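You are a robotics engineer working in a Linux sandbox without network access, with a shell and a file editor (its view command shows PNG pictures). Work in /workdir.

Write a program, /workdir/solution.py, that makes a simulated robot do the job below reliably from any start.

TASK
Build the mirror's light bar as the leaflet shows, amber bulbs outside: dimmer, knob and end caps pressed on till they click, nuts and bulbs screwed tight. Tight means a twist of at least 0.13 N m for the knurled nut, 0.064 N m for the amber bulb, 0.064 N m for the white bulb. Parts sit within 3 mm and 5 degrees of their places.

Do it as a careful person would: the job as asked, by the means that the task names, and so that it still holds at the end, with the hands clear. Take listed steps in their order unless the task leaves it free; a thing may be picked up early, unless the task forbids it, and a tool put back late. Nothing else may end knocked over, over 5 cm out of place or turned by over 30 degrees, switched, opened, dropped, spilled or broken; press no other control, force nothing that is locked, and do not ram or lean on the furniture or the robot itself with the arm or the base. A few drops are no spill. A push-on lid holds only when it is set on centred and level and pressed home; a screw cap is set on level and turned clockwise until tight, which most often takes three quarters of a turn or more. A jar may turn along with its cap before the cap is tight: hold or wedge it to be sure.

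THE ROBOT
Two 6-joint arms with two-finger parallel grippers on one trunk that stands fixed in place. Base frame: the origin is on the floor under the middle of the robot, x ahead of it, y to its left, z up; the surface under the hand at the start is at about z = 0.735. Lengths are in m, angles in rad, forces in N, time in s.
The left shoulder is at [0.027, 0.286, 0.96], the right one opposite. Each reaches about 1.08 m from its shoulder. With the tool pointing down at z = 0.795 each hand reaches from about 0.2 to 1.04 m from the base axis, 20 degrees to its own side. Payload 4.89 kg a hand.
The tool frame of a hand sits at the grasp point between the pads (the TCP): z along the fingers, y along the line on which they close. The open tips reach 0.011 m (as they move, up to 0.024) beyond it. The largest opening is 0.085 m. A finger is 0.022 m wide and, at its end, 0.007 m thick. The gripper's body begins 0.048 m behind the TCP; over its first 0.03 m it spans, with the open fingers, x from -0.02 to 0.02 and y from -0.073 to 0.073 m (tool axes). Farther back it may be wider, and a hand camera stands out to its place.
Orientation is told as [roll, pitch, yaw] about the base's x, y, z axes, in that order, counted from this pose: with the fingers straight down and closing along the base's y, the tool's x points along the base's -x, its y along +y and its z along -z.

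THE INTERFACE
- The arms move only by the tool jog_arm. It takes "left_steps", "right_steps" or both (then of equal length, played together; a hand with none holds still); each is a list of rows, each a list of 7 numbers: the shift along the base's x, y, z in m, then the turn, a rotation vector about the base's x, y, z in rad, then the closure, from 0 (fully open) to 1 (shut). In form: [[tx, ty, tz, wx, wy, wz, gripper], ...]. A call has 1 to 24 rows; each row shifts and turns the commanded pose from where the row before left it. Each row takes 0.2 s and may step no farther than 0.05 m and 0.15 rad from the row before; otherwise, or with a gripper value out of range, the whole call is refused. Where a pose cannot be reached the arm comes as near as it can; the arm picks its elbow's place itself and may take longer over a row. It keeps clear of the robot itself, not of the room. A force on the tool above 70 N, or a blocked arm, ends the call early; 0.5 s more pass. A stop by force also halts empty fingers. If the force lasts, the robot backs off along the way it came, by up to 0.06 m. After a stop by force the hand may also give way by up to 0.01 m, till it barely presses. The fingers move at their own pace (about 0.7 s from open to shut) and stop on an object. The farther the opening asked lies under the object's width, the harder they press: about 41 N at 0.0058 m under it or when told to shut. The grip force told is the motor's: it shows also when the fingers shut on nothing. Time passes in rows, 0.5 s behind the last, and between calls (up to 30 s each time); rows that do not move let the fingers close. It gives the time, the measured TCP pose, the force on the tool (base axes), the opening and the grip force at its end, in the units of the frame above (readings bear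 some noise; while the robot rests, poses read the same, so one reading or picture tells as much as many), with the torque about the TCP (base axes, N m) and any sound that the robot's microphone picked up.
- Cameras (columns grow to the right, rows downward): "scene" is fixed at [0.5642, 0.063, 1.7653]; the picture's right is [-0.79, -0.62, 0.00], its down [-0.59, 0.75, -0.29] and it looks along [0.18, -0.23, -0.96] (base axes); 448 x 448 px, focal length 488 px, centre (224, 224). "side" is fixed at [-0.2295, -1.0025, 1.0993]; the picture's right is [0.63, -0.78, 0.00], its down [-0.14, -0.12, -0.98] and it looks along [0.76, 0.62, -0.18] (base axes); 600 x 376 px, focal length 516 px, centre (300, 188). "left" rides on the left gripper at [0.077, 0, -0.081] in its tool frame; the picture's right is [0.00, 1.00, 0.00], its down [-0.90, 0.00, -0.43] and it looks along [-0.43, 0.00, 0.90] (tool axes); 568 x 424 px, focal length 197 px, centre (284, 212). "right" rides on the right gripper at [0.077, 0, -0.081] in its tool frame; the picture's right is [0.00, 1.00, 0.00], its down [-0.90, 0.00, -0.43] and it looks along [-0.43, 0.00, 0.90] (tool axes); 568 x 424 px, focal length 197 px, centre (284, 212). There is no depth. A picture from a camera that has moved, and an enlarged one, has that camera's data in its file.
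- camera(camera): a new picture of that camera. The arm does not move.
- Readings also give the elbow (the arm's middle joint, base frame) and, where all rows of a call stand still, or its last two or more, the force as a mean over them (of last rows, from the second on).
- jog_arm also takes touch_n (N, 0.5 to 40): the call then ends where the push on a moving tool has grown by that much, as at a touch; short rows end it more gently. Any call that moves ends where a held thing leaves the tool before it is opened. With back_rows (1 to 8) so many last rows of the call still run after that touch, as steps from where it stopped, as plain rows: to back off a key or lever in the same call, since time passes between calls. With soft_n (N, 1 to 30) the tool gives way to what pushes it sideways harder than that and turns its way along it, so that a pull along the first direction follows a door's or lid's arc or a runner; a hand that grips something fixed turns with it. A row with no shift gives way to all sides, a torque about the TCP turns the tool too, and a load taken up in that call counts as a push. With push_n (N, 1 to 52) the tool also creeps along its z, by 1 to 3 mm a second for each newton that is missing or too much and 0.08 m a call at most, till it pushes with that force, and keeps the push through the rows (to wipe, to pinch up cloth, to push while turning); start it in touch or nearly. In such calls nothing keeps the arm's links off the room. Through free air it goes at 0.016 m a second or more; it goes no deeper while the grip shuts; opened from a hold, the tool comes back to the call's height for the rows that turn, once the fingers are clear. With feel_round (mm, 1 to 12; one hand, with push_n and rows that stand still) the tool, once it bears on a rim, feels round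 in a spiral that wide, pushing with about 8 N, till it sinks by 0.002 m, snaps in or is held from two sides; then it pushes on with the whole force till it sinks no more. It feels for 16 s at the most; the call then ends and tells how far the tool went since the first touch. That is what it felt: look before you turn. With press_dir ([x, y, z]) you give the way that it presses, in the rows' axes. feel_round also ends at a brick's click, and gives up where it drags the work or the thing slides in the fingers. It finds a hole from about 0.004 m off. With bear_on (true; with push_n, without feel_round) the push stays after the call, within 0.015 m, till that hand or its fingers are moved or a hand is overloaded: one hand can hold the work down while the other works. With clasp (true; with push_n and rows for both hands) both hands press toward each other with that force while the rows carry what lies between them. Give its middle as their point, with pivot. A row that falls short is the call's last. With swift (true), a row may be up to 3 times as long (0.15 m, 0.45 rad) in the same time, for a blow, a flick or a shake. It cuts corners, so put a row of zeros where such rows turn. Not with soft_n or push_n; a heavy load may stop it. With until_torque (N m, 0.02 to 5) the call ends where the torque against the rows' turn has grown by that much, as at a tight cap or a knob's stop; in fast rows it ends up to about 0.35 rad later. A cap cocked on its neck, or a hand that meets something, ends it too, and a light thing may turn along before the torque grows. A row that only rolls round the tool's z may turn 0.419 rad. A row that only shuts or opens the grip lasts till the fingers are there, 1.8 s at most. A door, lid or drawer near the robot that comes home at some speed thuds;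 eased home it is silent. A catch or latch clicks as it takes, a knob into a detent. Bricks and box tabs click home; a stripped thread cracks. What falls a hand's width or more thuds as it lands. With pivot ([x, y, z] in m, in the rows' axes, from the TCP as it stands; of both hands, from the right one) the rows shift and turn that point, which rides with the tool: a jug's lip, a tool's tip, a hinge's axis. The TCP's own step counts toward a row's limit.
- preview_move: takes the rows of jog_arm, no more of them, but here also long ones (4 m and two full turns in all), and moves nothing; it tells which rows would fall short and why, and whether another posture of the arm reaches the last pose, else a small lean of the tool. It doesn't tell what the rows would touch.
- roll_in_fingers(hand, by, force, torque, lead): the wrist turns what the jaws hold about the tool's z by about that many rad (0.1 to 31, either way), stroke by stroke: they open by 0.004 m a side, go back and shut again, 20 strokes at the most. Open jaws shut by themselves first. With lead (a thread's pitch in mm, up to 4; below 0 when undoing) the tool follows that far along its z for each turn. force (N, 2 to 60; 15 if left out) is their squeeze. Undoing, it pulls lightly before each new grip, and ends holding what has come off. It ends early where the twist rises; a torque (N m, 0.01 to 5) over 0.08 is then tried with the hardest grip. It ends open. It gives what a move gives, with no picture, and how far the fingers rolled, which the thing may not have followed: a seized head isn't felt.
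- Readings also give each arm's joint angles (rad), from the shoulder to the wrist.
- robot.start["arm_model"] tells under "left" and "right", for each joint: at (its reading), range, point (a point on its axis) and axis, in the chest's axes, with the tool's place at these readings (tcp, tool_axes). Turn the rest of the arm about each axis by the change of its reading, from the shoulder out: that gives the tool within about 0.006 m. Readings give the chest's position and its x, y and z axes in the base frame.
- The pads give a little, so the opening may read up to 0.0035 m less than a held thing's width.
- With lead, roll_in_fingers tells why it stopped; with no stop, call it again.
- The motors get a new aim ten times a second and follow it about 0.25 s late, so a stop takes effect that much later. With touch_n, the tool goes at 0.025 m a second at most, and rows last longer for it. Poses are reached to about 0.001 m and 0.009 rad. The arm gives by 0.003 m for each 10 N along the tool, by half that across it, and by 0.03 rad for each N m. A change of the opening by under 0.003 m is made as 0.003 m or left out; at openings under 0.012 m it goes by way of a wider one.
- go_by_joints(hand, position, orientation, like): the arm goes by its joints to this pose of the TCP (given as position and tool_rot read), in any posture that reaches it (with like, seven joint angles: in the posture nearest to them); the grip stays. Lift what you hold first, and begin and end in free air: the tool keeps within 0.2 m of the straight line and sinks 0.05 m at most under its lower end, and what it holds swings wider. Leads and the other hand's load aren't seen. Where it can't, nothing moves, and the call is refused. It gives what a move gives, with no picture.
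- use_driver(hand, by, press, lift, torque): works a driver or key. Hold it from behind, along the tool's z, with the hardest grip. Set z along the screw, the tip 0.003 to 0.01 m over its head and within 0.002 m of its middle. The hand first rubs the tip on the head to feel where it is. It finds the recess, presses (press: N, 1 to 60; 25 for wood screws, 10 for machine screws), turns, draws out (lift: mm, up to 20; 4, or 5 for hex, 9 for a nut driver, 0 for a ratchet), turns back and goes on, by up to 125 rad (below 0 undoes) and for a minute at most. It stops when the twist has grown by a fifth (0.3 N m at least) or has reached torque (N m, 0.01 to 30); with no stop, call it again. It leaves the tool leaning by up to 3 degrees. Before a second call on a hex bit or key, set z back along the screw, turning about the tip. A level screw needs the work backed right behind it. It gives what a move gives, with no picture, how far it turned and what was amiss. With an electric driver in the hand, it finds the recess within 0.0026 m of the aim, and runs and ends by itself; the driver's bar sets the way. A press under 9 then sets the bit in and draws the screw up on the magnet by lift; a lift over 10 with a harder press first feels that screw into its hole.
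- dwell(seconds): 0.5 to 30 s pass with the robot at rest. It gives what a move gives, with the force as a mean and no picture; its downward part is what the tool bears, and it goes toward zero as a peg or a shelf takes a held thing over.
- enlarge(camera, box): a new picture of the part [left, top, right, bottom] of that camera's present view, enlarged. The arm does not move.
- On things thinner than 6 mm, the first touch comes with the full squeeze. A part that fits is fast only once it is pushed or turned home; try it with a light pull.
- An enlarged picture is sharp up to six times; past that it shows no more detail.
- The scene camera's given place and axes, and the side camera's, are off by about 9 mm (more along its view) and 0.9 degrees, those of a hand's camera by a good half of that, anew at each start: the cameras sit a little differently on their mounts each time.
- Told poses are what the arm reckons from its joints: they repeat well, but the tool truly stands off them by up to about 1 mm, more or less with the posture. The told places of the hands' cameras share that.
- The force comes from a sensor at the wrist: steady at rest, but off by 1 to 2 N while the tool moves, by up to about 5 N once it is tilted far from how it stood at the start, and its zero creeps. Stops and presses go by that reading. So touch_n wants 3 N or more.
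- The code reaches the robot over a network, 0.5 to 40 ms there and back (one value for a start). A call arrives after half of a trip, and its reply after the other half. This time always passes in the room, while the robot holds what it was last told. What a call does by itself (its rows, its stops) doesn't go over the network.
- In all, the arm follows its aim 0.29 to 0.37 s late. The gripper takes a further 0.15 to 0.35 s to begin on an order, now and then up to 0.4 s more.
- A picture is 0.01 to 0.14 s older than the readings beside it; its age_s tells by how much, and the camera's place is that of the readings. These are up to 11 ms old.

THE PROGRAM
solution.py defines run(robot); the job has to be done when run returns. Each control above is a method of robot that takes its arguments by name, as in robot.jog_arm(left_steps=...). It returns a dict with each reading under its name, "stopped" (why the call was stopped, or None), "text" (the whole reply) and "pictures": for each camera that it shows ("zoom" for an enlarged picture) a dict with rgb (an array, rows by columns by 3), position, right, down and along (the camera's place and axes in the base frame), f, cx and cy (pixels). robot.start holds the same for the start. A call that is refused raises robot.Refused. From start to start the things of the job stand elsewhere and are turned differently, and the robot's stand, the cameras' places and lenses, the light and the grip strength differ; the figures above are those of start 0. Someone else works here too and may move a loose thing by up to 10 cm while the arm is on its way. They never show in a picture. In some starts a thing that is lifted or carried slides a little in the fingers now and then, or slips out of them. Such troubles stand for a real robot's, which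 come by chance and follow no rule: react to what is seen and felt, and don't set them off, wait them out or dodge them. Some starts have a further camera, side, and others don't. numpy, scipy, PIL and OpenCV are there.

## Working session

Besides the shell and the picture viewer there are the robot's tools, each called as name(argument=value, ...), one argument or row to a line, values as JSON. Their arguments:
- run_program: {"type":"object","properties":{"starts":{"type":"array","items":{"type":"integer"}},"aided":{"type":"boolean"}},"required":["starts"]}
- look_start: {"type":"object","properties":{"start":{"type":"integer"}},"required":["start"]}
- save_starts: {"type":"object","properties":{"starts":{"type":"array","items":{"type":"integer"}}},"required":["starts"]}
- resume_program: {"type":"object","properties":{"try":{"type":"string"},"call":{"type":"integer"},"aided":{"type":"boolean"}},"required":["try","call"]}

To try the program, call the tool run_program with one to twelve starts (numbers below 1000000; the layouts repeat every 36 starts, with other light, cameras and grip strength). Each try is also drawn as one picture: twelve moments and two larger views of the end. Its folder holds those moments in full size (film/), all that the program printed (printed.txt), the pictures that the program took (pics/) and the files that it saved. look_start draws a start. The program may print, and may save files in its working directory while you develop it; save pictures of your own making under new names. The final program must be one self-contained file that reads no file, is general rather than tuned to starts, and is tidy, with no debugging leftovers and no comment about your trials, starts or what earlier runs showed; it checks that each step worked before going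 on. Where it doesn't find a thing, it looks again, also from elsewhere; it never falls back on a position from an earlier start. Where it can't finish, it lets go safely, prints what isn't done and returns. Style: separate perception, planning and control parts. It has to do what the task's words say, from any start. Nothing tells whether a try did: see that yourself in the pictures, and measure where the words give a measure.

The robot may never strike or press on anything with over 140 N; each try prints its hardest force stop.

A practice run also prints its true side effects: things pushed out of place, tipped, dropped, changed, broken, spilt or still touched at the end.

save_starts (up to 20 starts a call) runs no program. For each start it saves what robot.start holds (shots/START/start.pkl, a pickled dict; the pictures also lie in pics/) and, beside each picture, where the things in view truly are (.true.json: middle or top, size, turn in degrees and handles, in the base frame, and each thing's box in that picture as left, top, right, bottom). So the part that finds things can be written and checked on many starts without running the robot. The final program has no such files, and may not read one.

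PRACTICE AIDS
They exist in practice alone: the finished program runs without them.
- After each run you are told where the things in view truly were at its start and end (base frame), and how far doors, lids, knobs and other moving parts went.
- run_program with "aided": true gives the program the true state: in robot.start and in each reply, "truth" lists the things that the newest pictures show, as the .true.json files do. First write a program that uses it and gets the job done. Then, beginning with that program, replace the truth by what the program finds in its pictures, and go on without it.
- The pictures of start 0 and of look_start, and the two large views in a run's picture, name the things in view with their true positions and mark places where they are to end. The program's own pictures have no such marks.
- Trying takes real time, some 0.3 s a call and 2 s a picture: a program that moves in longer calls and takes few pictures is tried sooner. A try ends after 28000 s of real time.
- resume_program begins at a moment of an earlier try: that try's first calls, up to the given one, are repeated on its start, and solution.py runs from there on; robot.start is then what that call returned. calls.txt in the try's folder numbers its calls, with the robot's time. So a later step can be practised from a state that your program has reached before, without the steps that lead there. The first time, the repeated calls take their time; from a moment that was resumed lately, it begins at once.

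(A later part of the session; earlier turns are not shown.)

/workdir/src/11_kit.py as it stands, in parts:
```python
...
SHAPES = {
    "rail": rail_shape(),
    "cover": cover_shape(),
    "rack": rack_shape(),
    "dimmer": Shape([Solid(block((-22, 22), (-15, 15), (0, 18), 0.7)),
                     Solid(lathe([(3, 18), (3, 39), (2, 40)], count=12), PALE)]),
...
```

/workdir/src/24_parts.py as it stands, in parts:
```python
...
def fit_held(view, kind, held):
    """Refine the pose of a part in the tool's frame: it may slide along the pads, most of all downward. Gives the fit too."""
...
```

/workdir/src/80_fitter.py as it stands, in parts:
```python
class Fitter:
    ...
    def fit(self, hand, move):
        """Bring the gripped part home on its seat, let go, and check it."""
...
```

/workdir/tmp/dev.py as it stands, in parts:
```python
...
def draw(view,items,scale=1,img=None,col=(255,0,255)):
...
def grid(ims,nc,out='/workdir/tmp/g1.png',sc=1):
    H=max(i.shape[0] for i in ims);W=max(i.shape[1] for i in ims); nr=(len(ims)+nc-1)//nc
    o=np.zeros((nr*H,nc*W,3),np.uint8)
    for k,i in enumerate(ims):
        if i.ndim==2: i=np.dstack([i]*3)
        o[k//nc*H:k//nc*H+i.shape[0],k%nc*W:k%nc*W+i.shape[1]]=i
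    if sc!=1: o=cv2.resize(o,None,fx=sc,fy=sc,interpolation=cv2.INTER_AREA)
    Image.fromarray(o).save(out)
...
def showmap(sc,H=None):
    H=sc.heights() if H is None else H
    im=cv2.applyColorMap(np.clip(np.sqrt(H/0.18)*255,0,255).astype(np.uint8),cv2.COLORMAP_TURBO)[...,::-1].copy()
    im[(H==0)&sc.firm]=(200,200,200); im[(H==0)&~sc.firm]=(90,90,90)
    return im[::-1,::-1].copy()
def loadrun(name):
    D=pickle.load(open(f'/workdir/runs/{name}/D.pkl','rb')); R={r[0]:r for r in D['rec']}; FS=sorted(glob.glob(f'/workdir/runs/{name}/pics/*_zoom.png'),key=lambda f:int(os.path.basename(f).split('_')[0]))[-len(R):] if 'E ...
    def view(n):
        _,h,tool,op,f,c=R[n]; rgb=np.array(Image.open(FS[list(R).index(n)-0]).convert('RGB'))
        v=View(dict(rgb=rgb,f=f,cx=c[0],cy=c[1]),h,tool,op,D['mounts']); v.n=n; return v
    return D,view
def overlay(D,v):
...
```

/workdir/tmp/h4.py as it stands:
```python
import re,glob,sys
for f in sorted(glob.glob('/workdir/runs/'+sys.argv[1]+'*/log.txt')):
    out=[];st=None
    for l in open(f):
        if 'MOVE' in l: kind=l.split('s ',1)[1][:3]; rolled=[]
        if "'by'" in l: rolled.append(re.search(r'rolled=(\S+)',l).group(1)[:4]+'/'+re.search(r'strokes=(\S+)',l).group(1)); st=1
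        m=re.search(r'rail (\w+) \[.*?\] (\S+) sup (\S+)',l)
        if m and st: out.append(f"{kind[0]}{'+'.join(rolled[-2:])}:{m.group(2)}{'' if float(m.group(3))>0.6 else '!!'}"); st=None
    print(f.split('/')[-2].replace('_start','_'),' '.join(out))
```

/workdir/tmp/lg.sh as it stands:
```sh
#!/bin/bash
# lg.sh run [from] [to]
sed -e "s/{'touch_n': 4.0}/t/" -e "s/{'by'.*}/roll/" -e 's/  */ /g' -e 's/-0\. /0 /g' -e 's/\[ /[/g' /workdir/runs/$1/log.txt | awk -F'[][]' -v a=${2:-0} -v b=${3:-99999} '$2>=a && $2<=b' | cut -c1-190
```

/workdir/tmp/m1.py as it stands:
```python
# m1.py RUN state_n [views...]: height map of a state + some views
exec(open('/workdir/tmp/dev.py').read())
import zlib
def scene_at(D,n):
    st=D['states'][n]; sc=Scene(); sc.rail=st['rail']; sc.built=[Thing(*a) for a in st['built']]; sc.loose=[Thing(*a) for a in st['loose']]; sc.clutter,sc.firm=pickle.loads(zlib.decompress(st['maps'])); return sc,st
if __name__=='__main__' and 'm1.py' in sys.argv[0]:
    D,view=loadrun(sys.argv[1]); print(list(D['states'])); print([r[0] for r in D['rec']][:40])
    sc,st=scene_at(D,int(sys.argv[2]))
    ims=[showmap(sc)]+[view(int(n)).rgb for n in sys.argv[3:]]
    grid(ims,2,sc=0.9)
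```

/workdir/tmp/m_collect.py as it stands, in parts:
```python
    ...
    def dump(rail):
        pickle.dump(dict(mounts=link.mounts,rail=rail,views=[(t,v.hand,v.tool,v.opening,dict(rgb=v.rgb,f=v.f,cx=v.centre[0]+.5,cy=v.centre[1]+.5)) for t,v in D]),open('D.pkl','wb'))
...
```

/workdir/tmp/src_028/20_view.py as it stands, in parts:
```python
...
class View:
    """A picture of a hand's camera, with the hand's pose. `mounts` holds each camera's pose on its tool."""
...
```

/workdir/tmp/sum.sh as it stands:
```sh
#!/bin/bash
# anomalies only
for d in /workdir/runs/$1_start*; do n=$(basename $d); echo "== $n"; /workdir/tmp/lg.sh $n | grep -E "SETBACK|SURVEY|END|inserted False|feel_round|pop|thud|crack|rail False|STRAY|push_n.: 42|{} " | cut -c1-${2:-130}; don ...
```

run_program(
  starts=[3,4,6,7,8,9],
)

```text
start 3: the program ran to its end; ended at 1781 s after 554 calls; force stops 0; side effects: none; picture: runs/033_start3/film.png
truly, at the start (base frame, m): lamp rail middle [0.734, -0.289, 0.77], turned -89.0 degrees; steel cover middle [0.818, -0.294, 0.748], turned -91.0 degrees; brass rosette middle [0.55, -0.087, 0.74], turned -107.0 degrees; lamp sleeve middle [0.554, -0.522, 0.746], turned -117.0 degrees; brass rosette middle [0.639, -0.035, 0.74], turned 61.0 degrees; lamp sleeve middle [0.651, -0.535, 0.746], turned 72.0 degrees; brass rosette middle [0.529, -0.217, 0.74], turned 9.0 degrees; lamp sleeve middle [0.928, -0.601, 0.746], turned -39.0 degrees; brass rosette middle [0.6, -0.438, 0.74], turned -99.0 degrees; lamp sleeve middle [0.889, -0.297, 0.746], turned -114.0 degrees; dimmer module middle [0.652, -0.354, 0.75], turned 112.0 degrees; knurled nut middle [0.81, -0.538, 0.743], turned 46.0 degrees; end cap middle [0.816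, -0.042, 0.749], turned -65.0 degrees; knurled nut middle [0.668, -0.176, 0.743], turned 163.0 degrees; end cap middle [0.727, -0.568, 0.743], turned 175.0 degrees; dimmer knob middle [0.58, -0.28, 0.743], turned -152.0 degrees
truly, at the end (base frame, m): lamp rail middle [0.733, -0.29, 0.77], turned -89.0 degrees; steel cover middle [0.732, -0.291, 0.763], turned -89.0 degrees; brass rosette middle [0.731, -0.242, 0.781], turned -105.0 degrees; lamp sleeve middle [0.732, -0.243, 0.797], turned -130.0 degrees; brass rosette middle [0.73, -0.148, 0.781], turned 75.0 degrees; lamp sleeve middle [0.734, -0.338, 0.797], turned 89.0 degrees; brass rosette middle [0.733, -0.337, 0.781], turned -142.0 degrees; lamp sleeve middle [0.736, -0.432, 0.797], turned 20.0 degrees; brass rosette middle [0.736, -0.432, 0.781], turned -97.0 degrees; lamp sleeve middle [0.73, -0.147, 0.797], turned -65.0 degrees; dimmer module middle [0.733, -0.29, 0.77], turned -89.0 degrees; knurled nut middle [0.734, -0.385, 0.784], turned 52.0 degrees; end cap middle [0.729, -0.092, 0.764], turned 91.0 degrees; knurled nut middle [0.731, -0.195, 0.784], turned 84.0 degrees; end cap middle [0.736, -0.487, 0.764], turned -89.0 degrees; dimmer knob middle [0.733, -0.29, 0.787], turned 63.0 degrees
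Setback: the amber bulb is not between the fingers.
The light bar is built.

start 4: the program ran to its end; ended at 1724 s after 518 calls; force stops 0; side effects: none; picture: runs/033_start4/film.png
truly, at the start (base frame, m): lamp rail middle [0.705, -0.21, 0.77], turned -90.0 degrees; steel cover middle [0.819, -0.21, 0.748], turned -91.0 degrees; brass rosette middle [0.561, 0.017, 0.74], turned -69.0 degrees; lamp sleeve middle [0.637, -0.217, 0.746], turned 86.0 degrees; brass rosette middle [0.493, -0.1, 0.74], turned -59.0 degrees; lamp sleeve middle [0.539, -0.535, 0.746], turned 116.0 degrees; brass rosette middle [0.564, -0.186, 0.74], turned -37.0 degrees; lamp sleeve middle [0.646, -0.536, 0.746], turned 152.0 degrees; brass rosette middle [0.531, -0.275, 0.74], turned 15.0 degrees; lamp sleeve middle [0.695, -0.466, 0.746], turned -82.0 degrees; dimmer module middle [0.852, -0.482, 0.75], turned -26.0 degrees; knurled nut middle [0.552, -0.593, 0.743], turned 105.0 degrees; end cap middle [0.807, 0.01, 0.749], turned -82.0 degrees; knurled nut middle [0.606, -0.386, 0.743], turned -114.0 degrees; end cap middle [0.934, -0.514, 0.743], turned -36.0 degrees; dimmer knob middle [0.571, -0.334, 0.743], turned 10.0 degrees
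truly, at the end (base frame, m): lamp rail middle [0.705, -0.21, 0.77], turned -90.0 degrees; steel cover middle [0.706, -0.21, 0.763], turned -90.0 degrees; brass rosette middle [0.705, -0.067, 0.781], turned -95.0 degrees; lamp sleeve middle [0.705, -0.067, 0.797], turned -49.0 degrees; brass rosette middle [0.706, -0.162, 0.781], turned 61.0 degrees; lamp sleeve middle [0.705, -0.257, 0.797], turned -158.0 degrees; brass rosette middle [0.706, -0.257, 0.781], turned 52.0 degrees; lamp sleeve middle [0.705, -0.352, 0.797], turned 60.0 degrees; brass rosette middle [0.706, -0.352, 0.781], turned 104.0 degrees; lamp sleeve middle [0.705, -0.162, 0.797], turned 7.0 degrees; dimmer module middle [0.706, -0.21, 0.77], turned -90.0 degrees; knurled nut middle [0.705, -0.305, 0.784], turned 103.0 degrees; end cap middle [0.706, -0.012, 0.764], turned -90.0 degrees; knurled nut middle [0.706, -0.115, 0.784], turned 174.0 degrees; end cap middle [0.705, -0.407, 0.764], turned -90.0 degrees; dimmer knob middle [0.706, -0.21, 0.787], turned 98.0 degrees
The light bar is built.

start 6: the program ran to its end; ended at 1949 s after 583 calls; force stops 0; side effects: none; picture: runs/033_start6/film.png
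truly, at the start (base frame, m): lamp rail middle [0.718, -0.116, 0.77], turned -88.0 degrees; steel cover middle [0.841, -0.114, 0.748], turned -83.0 degrees; brass rosette middle [0.611, 0.041, 0.74], turned 114.0 degrees; lamp sleeve middle [0.762, -0.428, 0.746], turned 76.0 degrees; brass rosette middle [0.632, -0.069, 0.74], turned -164.0 degrees; lamp sleeve middle [0.517, -0.503, 0.746], turned 40.0 degrees; brass rosette middle [0.548, -0.094, 0.74], turned 139.0 degrees; lamp sleeve middle [0.541, -0.391, 0.746], turned -141.0 degrees; brass rosette middle [0.593, -0.173, 0.74], turned -11.0 degrees; lamp sleeve middle [0.606, -0.296, 0.746], turned 175.0 degrees; dimmer module middle [0.671, -0.413, 0.75], turned 15.0 degrees; knurled nut middle [0.645, -0.342, 0.743], turned -95.0 degrees; end cap middle [0.831, 0.127, 0.749], turned -71.0 degrees; knurled nut middle [0.813, -0.446, 0.743], turned -4.0 degrees; end cap middle [0.58, -0.237, 0.743], turned -97.0 degrees; dimmer knob middle [0.767, -0.374, 0.743], turned -161.0 degrees
truly, at the end (base frame, m): lamp rail middle [0.715, -0.12, 0.77], turned -88.0 degrees; steel cover middle [0.715, -0.12, 0.763], turned -88.0 degrees; brass rosette middle [0.71, 0.023, 0.781], turned 156.0 degrees; lamp sleeve middle [0.716, -0.168, 0.797], turned -101.0 degrees; brass rosette middle [0.713, -0.073, 0.781], turned -45.0 degrees; lamp sleeve middle [0.72, -0.263, 0.797], turned 41.0 degrees; brass rosette middle [0.716, -0.167, 0.781], turned 145.0 degrees; lamp sleeve middle [0.713, -0.072, 0.797], turned 173.0 degrees; brass rosette middle [0.72, -0.263, 0.781], turned 14.0 degrees; lamp sleeve middle [0.71, 0.022, 0.797], turned -35.0 degrees; dimmer module middle [0.716, -0.12, 0.77], turned 92.0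 degrees; knurled nut middle [0.712, -0.025, 0.784], turned -35.0 degrees; end cap middle [0.708, 0.077, 0.764], turned 92.0 degrees; knurled nut middle [0.718, -0.215, 0.784], turned -9.0 degrees; end cap middle [0.722, -0.318, 0.764], turned 92.0 degrees; dimmer knob middle [0.716, -0.12, 0.787], turned -148.0 degrees
Setback: the cap is not where it was.
The light bar is built.

start 7: the program ran to its end; ended at 1861 s after 574 calls; force stops 0; side effects: none; picture: runs/033_start7/film.png
truly, at the start (base frame, m): lamp rail middle [0.756, -0.22, 0.77], turned 85.0 degrees; steel cover middle [0.885, -0.164, 0.748], turned 88.0 degrees; brass rosette middle [0.644, 0.01, 0.74], turned -89.0 degrees; lamp sleeve middle [0.624, -0.081, 0.746], turned -69.0 degrees; brass rosette middle [0.566, 0.041, 0.74], turned 84.0 degrees; lamp sleeve middle [0.583, -0.38, 0.746], turned 173.0 degrees; brass rosette middle [0.588, -0.216, 0.74], turned -119.0 degrees; lamp sleeve middle [0.75, -0.49, 0.746], turned 8.0 degrees; brass rosette middle [0.739, 0.031, 0.74], turned -169.0 degrees; lamp sleeve middle [0.891, -0.432, 0.746], turned 148.0 degrees; dimmer module middle [0.634, -0.299, 0.75], turned 133.0 degrees; knurled nut middle [0.578, -0.548, 0.743], turned 0.0 degrees; end cap middle [0.778, 0.207, 0.743], turned -77.0 degrees; knurled nut middle [0.836, -0.405, 0.743], turned 57.0 degrees; end cap middle [0.649, -0.379, 0.743], turned 67.0 degrees; dimmer knob middle [0.958, -0.462, 0.743], turned 112.0 degrees
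truly, at the end (base frame, m): lamp rail middle [0.758, -0.221, 0.77], turned 84.0 degrees; steel cover middle [0.759, -0.22, 0.763], turned 84.0 degrees; brass rosette middle [0.752, -0.267, 0.781], turned -3.0 degrees; lamp sleeve middle [0.771, -0.078, 0.797], turned 59.0 degrees; brass rosette middle [0.771, -0.079, 0.781], turned 104.0 degrees; lamp sleeve middle [0.763, -0.173, 0.797], turned -86.0 degrees; brass rosette middle [0.743, -0.362, 0.781], turned -154.0 degrees; lamp sleeve middle [0.744, -0.362, 0.797], turned 61.0 degrees; brass rosette middle [0.762, -0.173, 0.781], turned -82.0 degrees; lamp sleeve middle [0.753, -0.267, 0.797], turned -173.0 degrees; dimmer module middle [0.758, -0.221, 0.77], turned 84.0 degrees; knurled nut middle [0.748, -0.315, 0.784], turned -5.0 degrees; end cap middle [0.777, -0.024, 0.764], turned -96.0 degrees; knurled nut middle [0.767, -0.126, 0.784], turned 7.0 degrees; end cap middle [0.738, -0.417, 0.764], turned -95.0 degrees; dimmer knob middle [0.758, -0.221, 0.787], turned 142.0 degrees
Setback: the knob is not where it was.
The light bar is built.

start 8: the program ran to its end; ended at 2089 s after 691 calls; force stops 0; side effects: none; picture: runs/033_start8/film.png
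truly, at the start (base frame, m): lamp rail middle [0.805, -0.21, 0.77], turned -90.0 degrees; steel cover middle [0.918, -0.201, 0.748], turned -88.0 degrees; brass rosette middle [0.647, -0.014, 0.74], turned -101.0 degrees; lamp sleeve middle [0.651, -0.359, 0.746], turned 10.0 degrees; brass rosette middle [0.734, -0.03, 0.74], turned -83.0 degrees; lamp sleeve middle [0.643, -0.532, 0.746], turned -99.0 degrees; brass rosette middle [0.645, -0.282, 0.74], turned 12.0 degrees; lamp sleeve middle [0.974, -0.501, 0.746], turned -15.0 degrees; brass rosette middle [0.725, -0.224, 0.74], turned -162.0 degrees; lamp sleeve middle [0.712, -0.372, 0.746], turned 41.0 degrees; dimmer module middle [0.632, -0.172, 0.75], turned 114.0 degrees; knurled nut middle [0.692, -0.155, 0.743], turned -92.0 degrees; end cap middle [0.99, -0.002, 0.743], turned -1.0 degrees; knurled nut middle [0.984, -0.342, 0.743], turned 141.0 degrees; end cap middle [0.703, -0.462, 0.743], turned -73.0 degrees; dimmer knob middle [0.836, -0.484, 0.743], turned -105.0 degrees
truly, at the end (base frame, m): lamp rail middle [0.805, -0.203, 0.77], turned -91.0 degrees; steel cover middle [0.805, -0.202, 0.763], turned -91.0 degrees; brass rosette middle [0.807, -0.06, 0.781], turned -115.0 degrees; lamp sleeve middle [0.808, -0.06, 0.797], turned 82.0 degrees; brass rosette middle [0.805, -0.155, 0.781], turned -4.0 degrees; lamp sleeve middle [0.803, -0.345, 0.797], turned -84.0 degrees; brass rosette middle [0.802, -0.345, 0.781], turned 129.0 degrees; lamp sleeve middle [0.803, -0.251, 0.797], turned -4.0 degrees; brass rosette middle [0.804, -0.25, 0.781], turned -59.0 degrees; lamp sleeve middle [0.805, -0.155, 0.797], turned 68.0 degrees; dimmer module middle [0.805, -0.203, 0.77], turned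 89.0 degrees; knurled nut middle [0.807, -0.108, 0.784], turned -81.0 degrees; end cap middle [0.809, -0.005, 0.764], turned 89.0 degrees; knurled nut middle [0.803, -0.298, 0.784], turned 62.0 degrees; end cap middle [0.801, -0.4, 0.764], turned 89.0 degrees; dimmer knob middle [0.805, -0.203, 0.787], turned 147.0 degrees
Setback: the amber bulb is not between the fingers.
Setback: the white bulb is not between the fingers.
The light bar is built.

start 9: the program ran to its end; ended at 1985 s after 592 calls; force stops 0; side effects: none; picture: runs/033_start9/film.png
truly, at the start (base frame, m): lamp rail middle [0.837, -0.08, 0.77], turned -88.0 degrees; steel cover middle [0.92, -0.06, 0.748], turned -90.0 degrees; brass rosette middle [0.697, 0.121, 0.74], turned 149.0 degrees; lamp sleeve middle [0.942, -0.374, 0.746], turned -89.0 degrees; brass rosette middle [0.616, 0.167, 0.74], turned -40.0 degrees; lamp sleeve middle [0.779, -0.354, 0.746], turned 66.0 degrees; brass rosette middle [0.696, 0.029, 0.74], turned 158.0 degrees; lamp sleeve middle [0.743, -0.278, 0.746], turned 9.0 degrees; brass rosette middle [0.646, -0.043, 0.74], turned 88.0 degrees; lamp sleeve middle [0.648, -0.426, 0.746], turned 162.0 degrees; dimmer module middle [0.657, -0.116, 0.75], turned -78.0 degrees; knurled nut middle [0.715, -0.197, 0.743], turned -80.0 degrees; end cap middle [0.894, 0.304, 0.743], turned -28.0 degrees; knurled nut middle [0.653, -0.348, 0.743], turned 12.0 degrees; end cap middle [0.953, -0.292, 0.743], turned -67.0 degrees; dimmer knob middle [0.739, -0.156, 0.743], turned -12.0 degrees
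truly, at the end (base frame, m): lamp rail middle [0.839, -0.08, 0.77], turned -89.0 degrees; steel cover middle [0.839, -0.079, 0.763], turned -89.0 degrees; brass rosette middle [0.838, -0.033, 0.781], turned 1.0 degrees; lamp sleeve middle [0.84, -0.128, 0.797], turned -43.0 degrees; brass rosette middle [0.836, 0.062, 0.781], turned -148.0 degrees; lamp sleeve middle [0.837, -0.033, 0.797], turned -175.0 degrees; brass rosette middle [0.84, -0.127, 0.781], turned 85.0 degrees; lamp sleeve middle [0.836, 0.062, 0.797], turned 88.0 degrees; brass rosette middle [0.842, -0.223, 0.781], turned 14.0 degrees; lamp sleeve middle [0.842, -0.223, 0.797], turned -65.0 degrees; dimmer module middle [0.839, -0.08, 0.77], turned -89.0 degrees; knurled nut middle [0.837, 0.015, 0.784], turned -34.0 degrees; end cap middle [0.834, 0.117, 0.764], turned 91.0 degrees; knurled nut middle [0.841, -0.175, 0.784], turned 136.0 degrees; end cap middle [0.843, -0.278, 0.764], turned 91.0 degrees; dimmer knob middle [0.839, -0.08, 0.787], turned 3.0 degrees
Setback: the amber bulb is not where it was.
The light bar is built.
```

```bash
cd /workdir && python3 tmp/h4.py 033; tmp/sum.sh 033 100; cat > tmp/ends.py <<'E'
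import sys,glob
from PIL import Image
ims=[]
for d in sorted(glob.glob(f'/workdir/runs/{sys.argv[1]}_start*'),key=lambda d:int(d.split('start')[1])):
    ims.append(d)
print([ (d.split('/')[-1]) for d in ims]); import os; print(sorted(os.listdir(ims[0]+'/film'))); print(Image.open(ims[0]+'/film.png').size)
E
python3 tmp/ends.py 033
```

```text
033_3 n0.50/1+0.0/2:0.47 n0.50/1+0.15/2:-0.11 a0.50/1+0.15/2:0.24 a0.50/1+0.15/2:-0.06 w0.50/1+0.01/2:-0.12 w0.50/1+0.15/2:-0.17
033_4 n0.50/1+0.15/2:-0.1 n0.50/1+0.15/2:-0.28 a0.50/1+0.15/2:0.04 w0.50/1+0.15/2:0.16 w0.50/1+0.15/2:0.09 a0.50/1+0.15/2:0.24
033_6 n0.50/1+0.12/2:-0.49 n0.50/1+0.0/2:0.03 w0.50/1+0.14/2:0.04 a0.50/1+0.12/2:-0.07 w0.50/1+0.14/2:0.2 a0.50/1+0.12/2:-0.01
033_7 n0.50/1+0.01/2:-0.33 n0.50/1+0.15/2:-0.14 a0.50/1+0.14/2:-0.27 w0.50/1+0.15/2:-0.13 w0.50/1+0.14/2:-0.11 a0.50/1+0.15/2:0.09
033_8 n0.50/1+0.27/2:0.11 n0.50/1+0.15/2:-0.52 a0.50/1+0.17/2:0.37 w0.50/1+0.01/2:-0.01 a0.50/1+0.17/2:0.41 w0.50/1+0.15/2:0.06
033_9 n0.50/1+0.0/2:-0.2 n0.50/1+0.12/2:0.01 a0.50/1+0.12/2:0.17 a0.50/1+0.12/2:-0.02 w0.50/1+0.14/2:0.16 w0.50/1+0.12/2:0.02
== 033_start3
[40] SURVEY 320s [0.733, -0.2891] 91.2 19 19 cov:0.91 rac:0.88 sle:0.97 sle:0.95 nut:0.94 sle:0.94 c
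[385] r {} z 114.6 F [0.4 0.3 -0.1] op 0.0369 the held thing left the tool stopped in row 6 (right h
[385] SETBACK the amber bulb is not between the fingers
[428] SURVEY 865s [0.7326, -0.2897] 91.2 4 4 rac:0.85 whi:0.87 amb:0.79 whi:0.74 amb:0.65
[554] END 1223s
== 033_start4
[40] SURVEY 322s [0.705, -0.2098] 90.0 19 19 cov:0.97 rac:0.77 kno:0.98 sle:0.96 cap:0.95 whi:0.93 s
[108] rail False [-0.7 0.1 0. ] -0.37 sup 0.59 n 46 [0.3 0.4]
[392] rail False [0.1 0. 0.1] -0.02 sup 0.66 n 44 [0.49 0.35]
[402] rail False [-6. -13.4 0.1] 2.76 sup 0.33 n 11 [1.56 1.48]
[518] END 1178s
== 033_start6
[39] SURVEY 330s [0.7179, -0.1165] 92.3 19 19 cov:0.87 rac:0.80 kno:0.97 sle:0.92 nut:0.90 nut:0.89 
[108] rail False [-0.3 0.2 0.1] 0.11 sup 0.67 n 49 [0.3 0.29]
[212] SETBACK the cap is not where it was
[256] SURVEY 766s [0.7174, -0.1163] 92.0 14 14 rac:0.82 kno:0.96 sle:0.91 sle:0.89 ros:0.87 sle:0.86
[280] rail False [-1.3 -0.4 0. ] -0.24 sup 0.95 n 41 [2.45 0.34]
[493] rail False [-0.4 -1.2 0 ] -0.18 sup 0.73 n 41 [0.47 0.5 ]
[583] END 1313s
== 033_start7
[40] SURVEY 338s [0.7553, -0.2198] 84.9 19 19 cov:0.91 rac:0.65 kno:0.99 nut:0.97 sle:0.96 sle:0.90 
[209] SETBACK the knob is not where it was
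[251] SURVEY 760s [0.7553, -0.2215] 84.6 14 14 rac:0.75 sle:0.99 kno:0.98 sle:0.91 sle:0.91 sle:0.90
[297] rail False [0.2 -0.5 0 ] -0.24 sup 0.96 n 43 [1.92 0.32]
[477] rail False [0.8 0.6 0. ] 0.08 sup 0.80 n 37 [1.22 0.36]
[574] END 1311s
== 033_start8
[40] SURVEY 348s [0.8052, -0.209] 89.9 19 19 cov:0.90 rac:0.70 cap:0.95 sle:0.93 cap:0.91 kno:0.88 w
[211] r {'push_n': 42} z 83.7 F [-6.1 -1.1 41.2] op 0.0128 snap 
[212] r {} z 84.0 F [0.1 0.2 4.5] op 0.0141 the held thing left the tool stopped in row 2 (right han
[255] rail False [0. 0 -0.] -0.22 sup 0.95 n 40 [2.34 0.31]
[281] rail False [-4.4 -0.6 0.1] 1.33 sup 0.58 n 59 [0.79 0.21]
[440] l {} z 79.8 F [0.8 0. -2.5] op 0.0356 the held thing left the tool stopped in row 5 (left hand
[440] SETBACK the amber bulb is not between the fingers
[485] SURVEY 948s [0.8049, -0.2057] 89.3 4 4 rac:0.72 whi:0.72 amb:0.67 amb:0.63 whi:0.58
[616] SETBACK the white bulb is not between the fingers
[660] SURVEY 1328s [0.8057, -0.2025] 88.9 1 1 rac:0.90 whi:0.81
[691] END 1429s
== 033_start9
[39] SURVEY 338s [0.8369, -0.0798] 91.6 19 19 cov:0.96 rac:0.79 sle:0.98 sle:0.96 cap:0.93 cap:0.91 
[271] rail False [-0.2 -0.3 0 ] -0.25 sup 0.95 n 38 [2.72 0.36]
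[453] SETBACK the amber bulb is not where it was
[493] SURVEY 1050s [0.8392, -0.0789] 91.5 3 3 rac:0.82 whi:0.85 whi:0.72 amb:0.70
[574] l {'push_n': 8, 'feel_round': 5} z 126.0 F [-0.9 -0.8 -1.8] op 0.0437 it sank and bears again,
[592] END 1351s
['033_start3', '033_start4', '033_start6', '033_start7', '033_start8', '033_start9']
['00_0s.png', '01_39s.png', '02_66s.png', '03_139s.png', '04_174s.png', '05_343s.png', '06_484s.png', '07_723s.png', '08_891s.png', '09_1299s.png', '10_1561s.png', '11_1781s.png']
(1280, 1000)
```

```bash
cd /workdir && tmp/lg.sh 033_start8 596 620 | cut -c1-140; cat > tmp/ends.py <<'E'
import sys,glob
from PIL import Image
ds=sorted(glob.glob(f'/workdir/runs/{sys.argv[1]}_start*'),key=lambda d:int(d.split('start')[1]))
ims=[Image.open(sorted(glob.glob(d+'/film/*.png'))[-1]).convert('RGB') for d in ds]; print(ims[0].size,[d.split('start')[1] for d in ds])
w,h=ims[0].size; o=Image.new('RGB',(w*3,h*((len(ims)+2)//3)))
for k,i in enumerate(ims): o.paste(i,(k%3*w,k//3*h))
o.thumbnail((1400,1400)); o.save('/workdir/tmp/g1.png')
E
python3 tmp/ends.py 033
```

```text
[597] part white bulb [1. -0.1 0. 0. 0 -0.3] merit 0.34 sup 0.53
[599] l t z 29.7 F [-0.9 2.3 1. ] op 0.0576 
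[599] feel err [1.1 -0.2 1. 0.1 0 -0.1]
[599] grip err [1.1 -0.2 1. 0.1 0 -0.1]
[600] opening 0.0 force 19.7
[604] held white bulb fit [0.1 0.4 3. -0.8 0 1.1] sup 0.45 n 52 spread [0.7 0.2 0.2 3.3 5.2 4.8]
[604] rail True [2.4 0.1 -0.1] -0.15 sup 0.76 n 272 [0.18 0.11]
[606] held white bulb fit [0.1 0.5 3. 0.3 0.5 0. ] sup 0.44 n 51 spread [0.7 0.2 0.2 3.6 5.3 4.5]
[608] l t z 127.9 F [0.6 0. -3. ] op 0.0425 TOUCH stopped in row 5 (left hand)=the force on the tool changed by as much as was asked; the co
[608] feel err [1.7 1.4 5.7 0. -0.4 0.4]
[608] inserted True [1.8 1.5 11.1 0. -0.4 0.4]
[615] r t z 126.6 F [-0.1 -0.3 0.4] op 0.0583 
[615] feel err [-0.1 -0.3 0.3 0 -0.1 -0.4]
[615] grip err [-0.1 -0.3 0.3 0 -0.1 -0.4]
[616] SETBACK the white bulb is not between the fingers
(640, 400) ['3', '4', '6', '7', '8', '9']
```

View /workdir/tmp/g1.png

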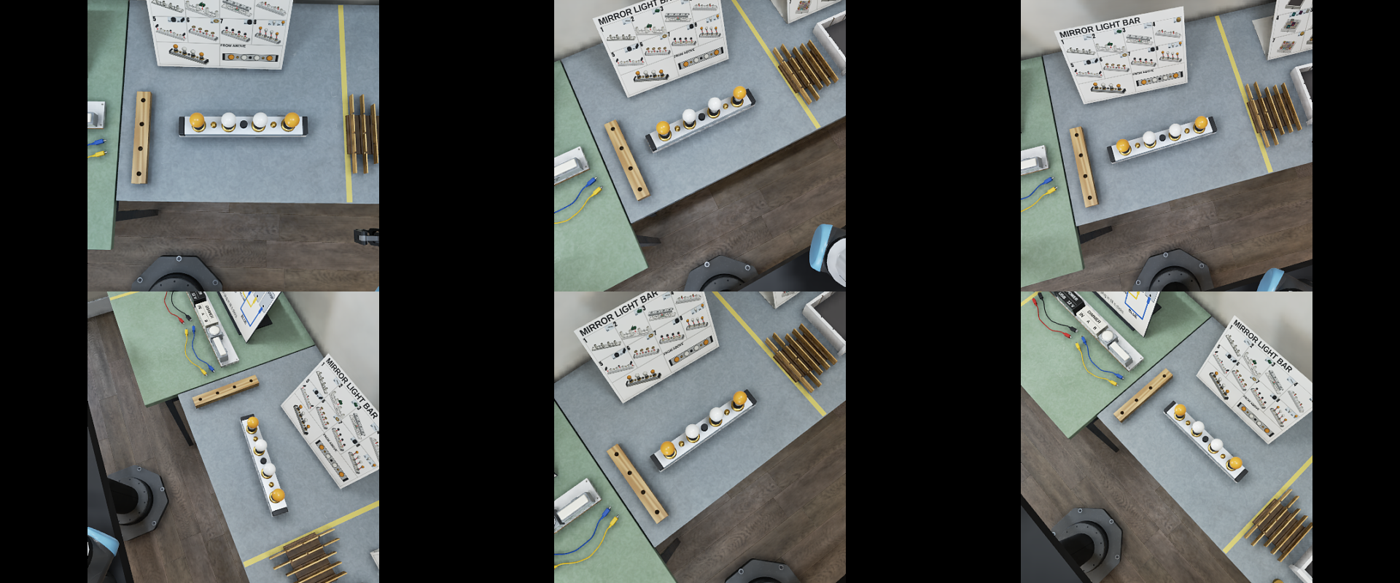

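```bash
cd /workdir && cat tmp/v.py; tmp/lg.sh 033_start8 586 597 | cut -c1-150; tmp/lg.sh 033_start8 655 680 | cut -c1-150; python3 tmp/v.py 033_start8 597 604 606
```

```text
exec(open('/workdir/tmp/dev.py').read())
D,view=loadrun(sys.argv[1]); ns=list(map(int,sys.argv[2:]))
grid([overlay(D,view(n)) for n in ns],3 if len(ns)>4 else 2,sc=0.85 if len(ns)>4 else 1)
[586] l t z 35.6 F [-0.5 0.8 -0.5] op 0.0851 
[586] feel err [0.5 -0.4 1. 0 0.1 -0.1]
[586] grip err [0.5 -0.4 1. 0 0.1 -0.1]
[587] opening 3.5 force 27.5
[590] held white bulb fit [0.2 0.1 -0.3 -1.4 0.1 1.6] sup 0.34 n 45 spread [0.5 0.3 0.7 5. 4.7 3.6]
[592] l t z 40.8 F [-0.2 0.8 0.6] op 0.0469 TOUCH stopped in row 4 (left hand)=the force on the tool changed by as much as was asked; the commanded po
[592] feel err [1. -0.2 9.3 -0.1 0 0 ]
[594] MOVE 1243s white bulb left at [0.604, 0.268] tilt 37,37 cost 0.9 -> the white bulb at -48 mm
[597] part white bulb [1. -0.1 0. 0. 0 -0.3] merit 0.34 sup 0.53
[660] rail True [-0.2 -0.2 0.6] -0.14 sup 0.82 n 3559 [0.05 0.05]
[660] seated? [-0.7 -0.2 0. 0. 0.1 0. ] 0.12
[660] SURVEY 1328s [0.8057, -0.2025] 88.9 1 1 rac:0.90 whi:0.81
[660] MOVE 1330s white bulb right at [0.685, -0.32] tilt 37,37 cost 1.0 -> the white bulb at -48 mm
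[663] part white bulb [-0.3 -0.3 0.1 0 0. -0.2] merit 0.24 sup 0.75
[665] part white bulb [-0.2 0.3 0. 0 0. 0.4] merit 0.38 sup 0.66
[667] r t z 28.8 F [1.8 -0.9 0.9] op 0.0581 
[667] feel err [0.1 0.1 0. -0.1 -0.2 -0.1]
[667] grip err [0.1 0.1 0. -0.1 -0.2 -0.1]
[668] opening 0.0 force 18.8
[671] held white bulb fit [0.4 0.2 0.9 -0.4 5.8 -0.6] sup 0.35 n 50 spread [0.7 0.3 0.2 1. 3. 5.6]
[671] rail True [-0.6 -0.6 0 ] 0.05 sup 0.76 n 311 [0.11 0.06]
[673] held white bulb fit [0.5 0. 0.9 -0.4 6.3 0.4] sup 0.38 n 54 spread [0.7 0.3 0.2 0.8 2.7 5.1]
[675] r t z 127.4 F [0.8 -1.3 0.5] op 0.044 TOUCH stopped in row 5 (right hand)=the force on the tool changed by as much as was asked; the commanded p
[675] feel err [0.2 -0.1 5.4 0.1 -0.3 0. ]
[675] inserted True [0.2 -0.1 10.8 0.1 -0.3 0. ]
[680] r t z 125.8 F [0.3 -0.3 1. ] op 0.0576 
[680] feel err [0.9 0.2 -0.6 0.3 0.1 0.1]
[680] grip err [0.9 0.2 -0.6 0.3 0.1 0.1]
```

View /workdir/tmp/g1.png

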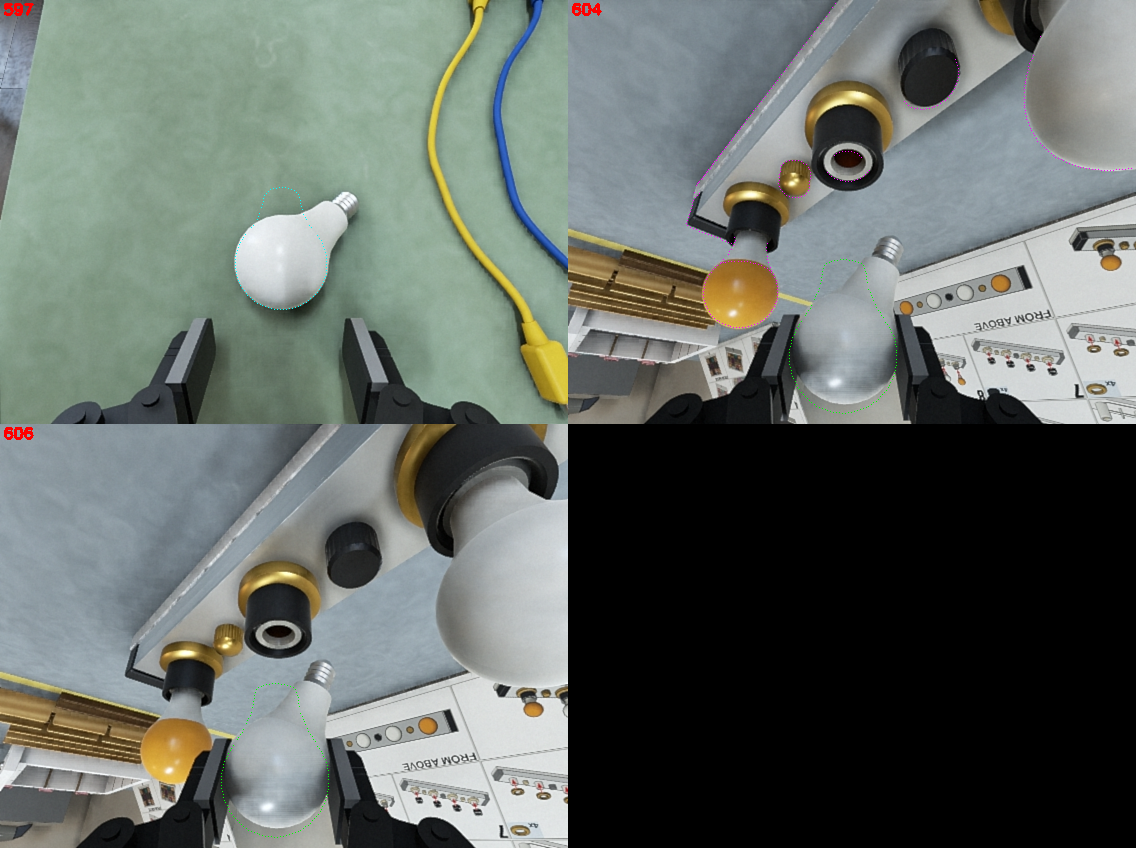

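```bash
cd /workdir && tmp/lg.sh 033_start8 430 596 | grep -E "MOVE|part|SURVEY|SETB" | cut -c1-150; python3 - <<'E'
import sys; sys.argv=['x']
exec(open('/workdir/tmp/m1.py').read())
D,view=loadrun('033_start8')
for k,s in D['states'].items():
    r=[(t[0][:3],t[1][:3,3].round(3).tolist(),t[1][:3,2].round(2).tolist()) for t in s['loose'] if 'bulb' in t[0]]
    if r!=globals().get('last'): print(k,r); last=r
ns=[r[0] for r in D['rec'] if 570<r[0]<595]; print(ns)
k=max(k for k in D['states'] if k<586); sc,st=scene_at(D,k)
grid([showmap(sc)]+[overlay(D,view(n)) for n in ns[-3:]],2,sc=0.9)
E
```

```text
[431] MOVE 878s amber bulb left at [0.993, 0.099] tilt 22,75 cost 3.0 -> the amber bulb at +142 mm
[436] part amber bulb [0.5 1.3 -0.1 0. 0 -1.5] merit 0.54 sup 0.76
[440] SETBACK the amber bulb is not between the fingers
[485] SURVEY 948s [0.8049, -0.2057] 89.3 4 4 rac:0.72 whi:0.72 amb:0.67 amb:0.63 whi:0.58
[485] MOVE 949s amber bulb left at [0.997, 0.089] tilt 28,71 cost 3.5 -> the amber bulb at +142 mm
[490] part amber bulb [1. 0.6 0 0. 0. -1.3] merit 0.56 sup 0.78
[518] MOVE 1042s white bulb left at [0.867, 0.135] tilt 18,67 cost 4.2 -> the white bulb at +48 mm
[523] part white bulb [-0.6 0.4 0.1 0. 0. -0.4] merit 0.63 sup 0.85
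[551] MOVE 1135s amber bulb right at [0.708, 0.005] tilt 37,38 cost 1.0 -> the amber bulb at -142 mm
[554] part amber bulb [0.1 -1.2 0. 0 0. 0.5] merit 0.54 sup 0.28
[579] MOVE 1229s white bulb left at [0.817, 0.041] tilt 22,22 cost 2.6 -> [0.604, 0.272]
[584] part white bulb [0.3 0.9 0.1 0. 0 0.4] merit 0.63 sup 0.68
[594] MOVE 1243s white bulb left at [0.604, 0.268] tilt 37,37 cost 0.9 -> the white bulb at -48 mm
0 []
53 [('whi', [0.863, 0.135, 0.757], [0.95, 0.14, 0.28]), ('whi', [0.821, 0.043, 0.757], [-0.92, -0.29, 0.28]), ('amb', [0.99, 0.096, 0.757], [0.64, 0.71, 0.28]), ('amb', [0.71, 0.009, 0.757], [-0.24, -0.93, 0.28])]
440 [('whi', [0.863, 0.135, 0.757], [0.95, 0.14, 0.28]), ('whi', [0.821, 0.043, 0.757], [-0.92, -0.29, 0.28]), ('amb', [0.71, 0.009, 0.757], [-0.24, -0.93, 0.28])]
518 [('whi', [0.863, 0.135, 0.757], [0.95, 0.14, 0.28]), ('amb', [0.71, 0.009, 0.757], [-0.24, -0.93, 0.28]), ('whi', [0.821, 0.043, 0.757], [-0.92, -0.29, 0.28])]
551 [('amb', [0.71, 0.009, 0.757], [-0.24, -0.93, 0.28]), ('whi', [0.821, 0.043, 0.757], [-0.92, -0.29, 0.28])]
579 [('whi', [0.821, 0.043, 0.757], [-0.92, -0.29, 0.28])]
594 [('whi', [0.604, 0.272, 0.757], [0.0, -0.96, 0.28])]
616 []
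[579, 584, 590]
```

View /workdir/tmp/g1.png

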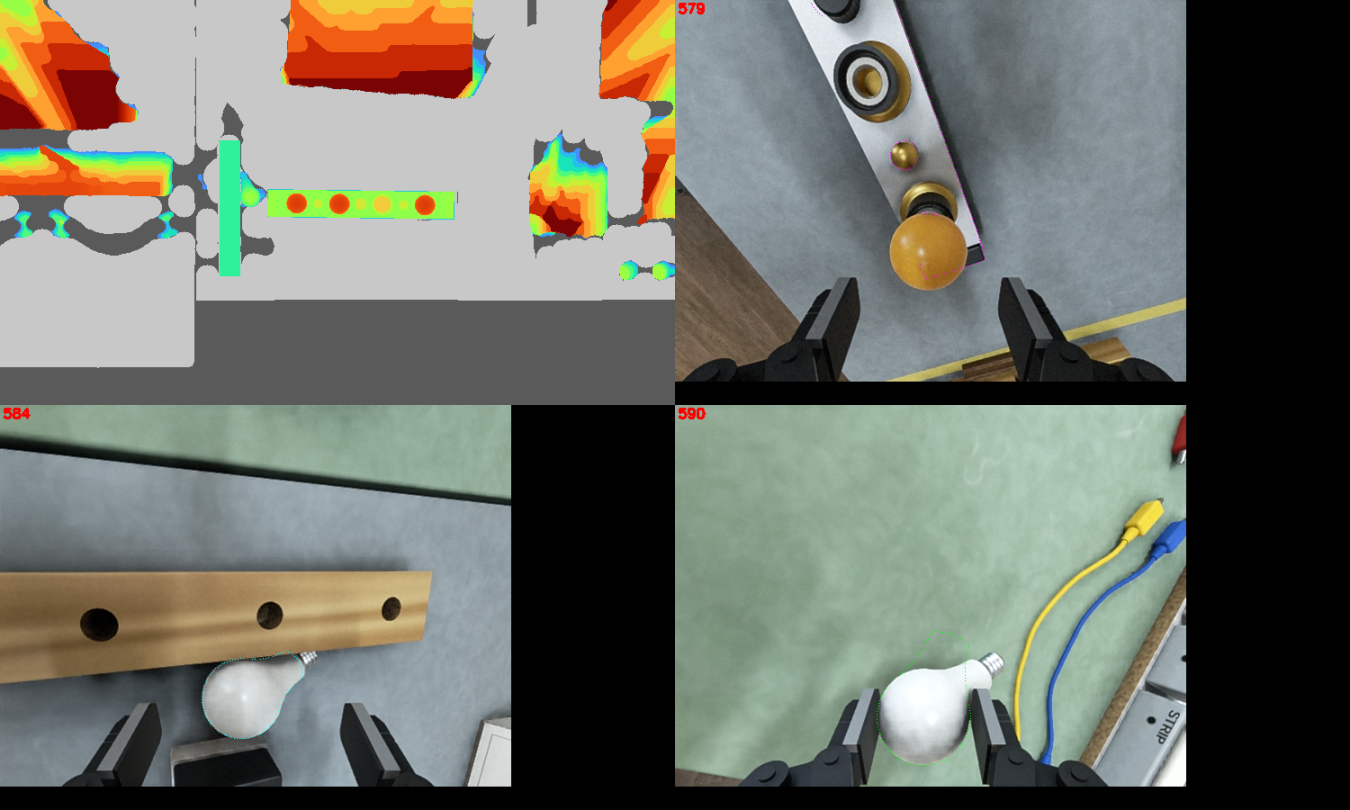

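```bash
cd /workdir && grep -h "held .* bulb" runs/0{26,27,28,31,33}*/log.txt | sed -E 's/.*held (\w+) bulb.*sup ([0-9.]+).*/\1 \2/' | awk '{b=int($2*10); h[$1" "b]++} END{for(k in h) print k,h[k]}' | sort | tr '\n' ';'; echo; grep "part .* bulb" runs/0{26,27,28,31,33}*/log.txt | sed -E 's/.*part (\w+) bulb.*merit ([0-9.]+).*/\1 \2/' | awk '{b=int($2*10); h[$1" "b]++} END{for(k in h) print k,h[k]}' | sort | tr '\n' ';'; cat > tmp/b2.py <<'E'
exec(open('/workdir/tmp/m1.py').read())
import glob
ims=[];ALL=[]
for d in sorted(glob.glob('/workdir/runs/0[23][136789]_start*')):
    run=d.split('/')[-1]
    if run[:3] not in('026','027','028','031','033'): continue
    D,view=loadrun(run)
    for e in D['ev']:
        if e[0]=='held' and 'bulb' in e[2]:
            v=view(e[1]); ALL.append((run,e[1],e[2],e[3],dict(rgb=v.rgb,f=v.f,cx=v.centre[0]+.5,cy=v.centre[1]+.5),v.hand,v.tool,v.opening,v.mounts))
pickle.dump(ALL,open('/workdir/tmp/heldbulbs.pkl','wb')); print(len(ALL))
R=[]
for run,n,kind,held,p,h,tool,op,m in ALL:
    v=View(p,h,tool,op,m); T,fit=fit_held(v,kind,held); R.append((fit.support,run,n,v,kind,T))
R.sort(key=lambda r:r[0])
for s,run,n,v,kind,T in R[:24]:
    im=draw(v,[(SHAPES[kind],v.tool@T)],col=(255,0,0))[130:424,174:394].copy(); cv2.putText(im,f'{run[1:3]}_{run[9:]} {n} {s:.2f}',(3,14),0,0.5,(255,0,255),2); ims.append(im)
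grid(ims,8,sc=0.8)
E
python3 tmp/b2.py
```

```text
amber 5 5;amber 6 39;amber 7 51;amber 8 28;amber 9 3;white 1 3;white 2 22;white 3 33;white 4 16;white 5 23;white 6 18;white 7 12;white 8 4;
amber 0 1;amber 1 1;amber 2 2;amber 3 3;amber 4 16;amber 5 30;amber 6 20;amber 7 2;white 1 3;white 2 2;white 3 12;white 4 6;white 5 34;white 6 9;white 7 1;257
```

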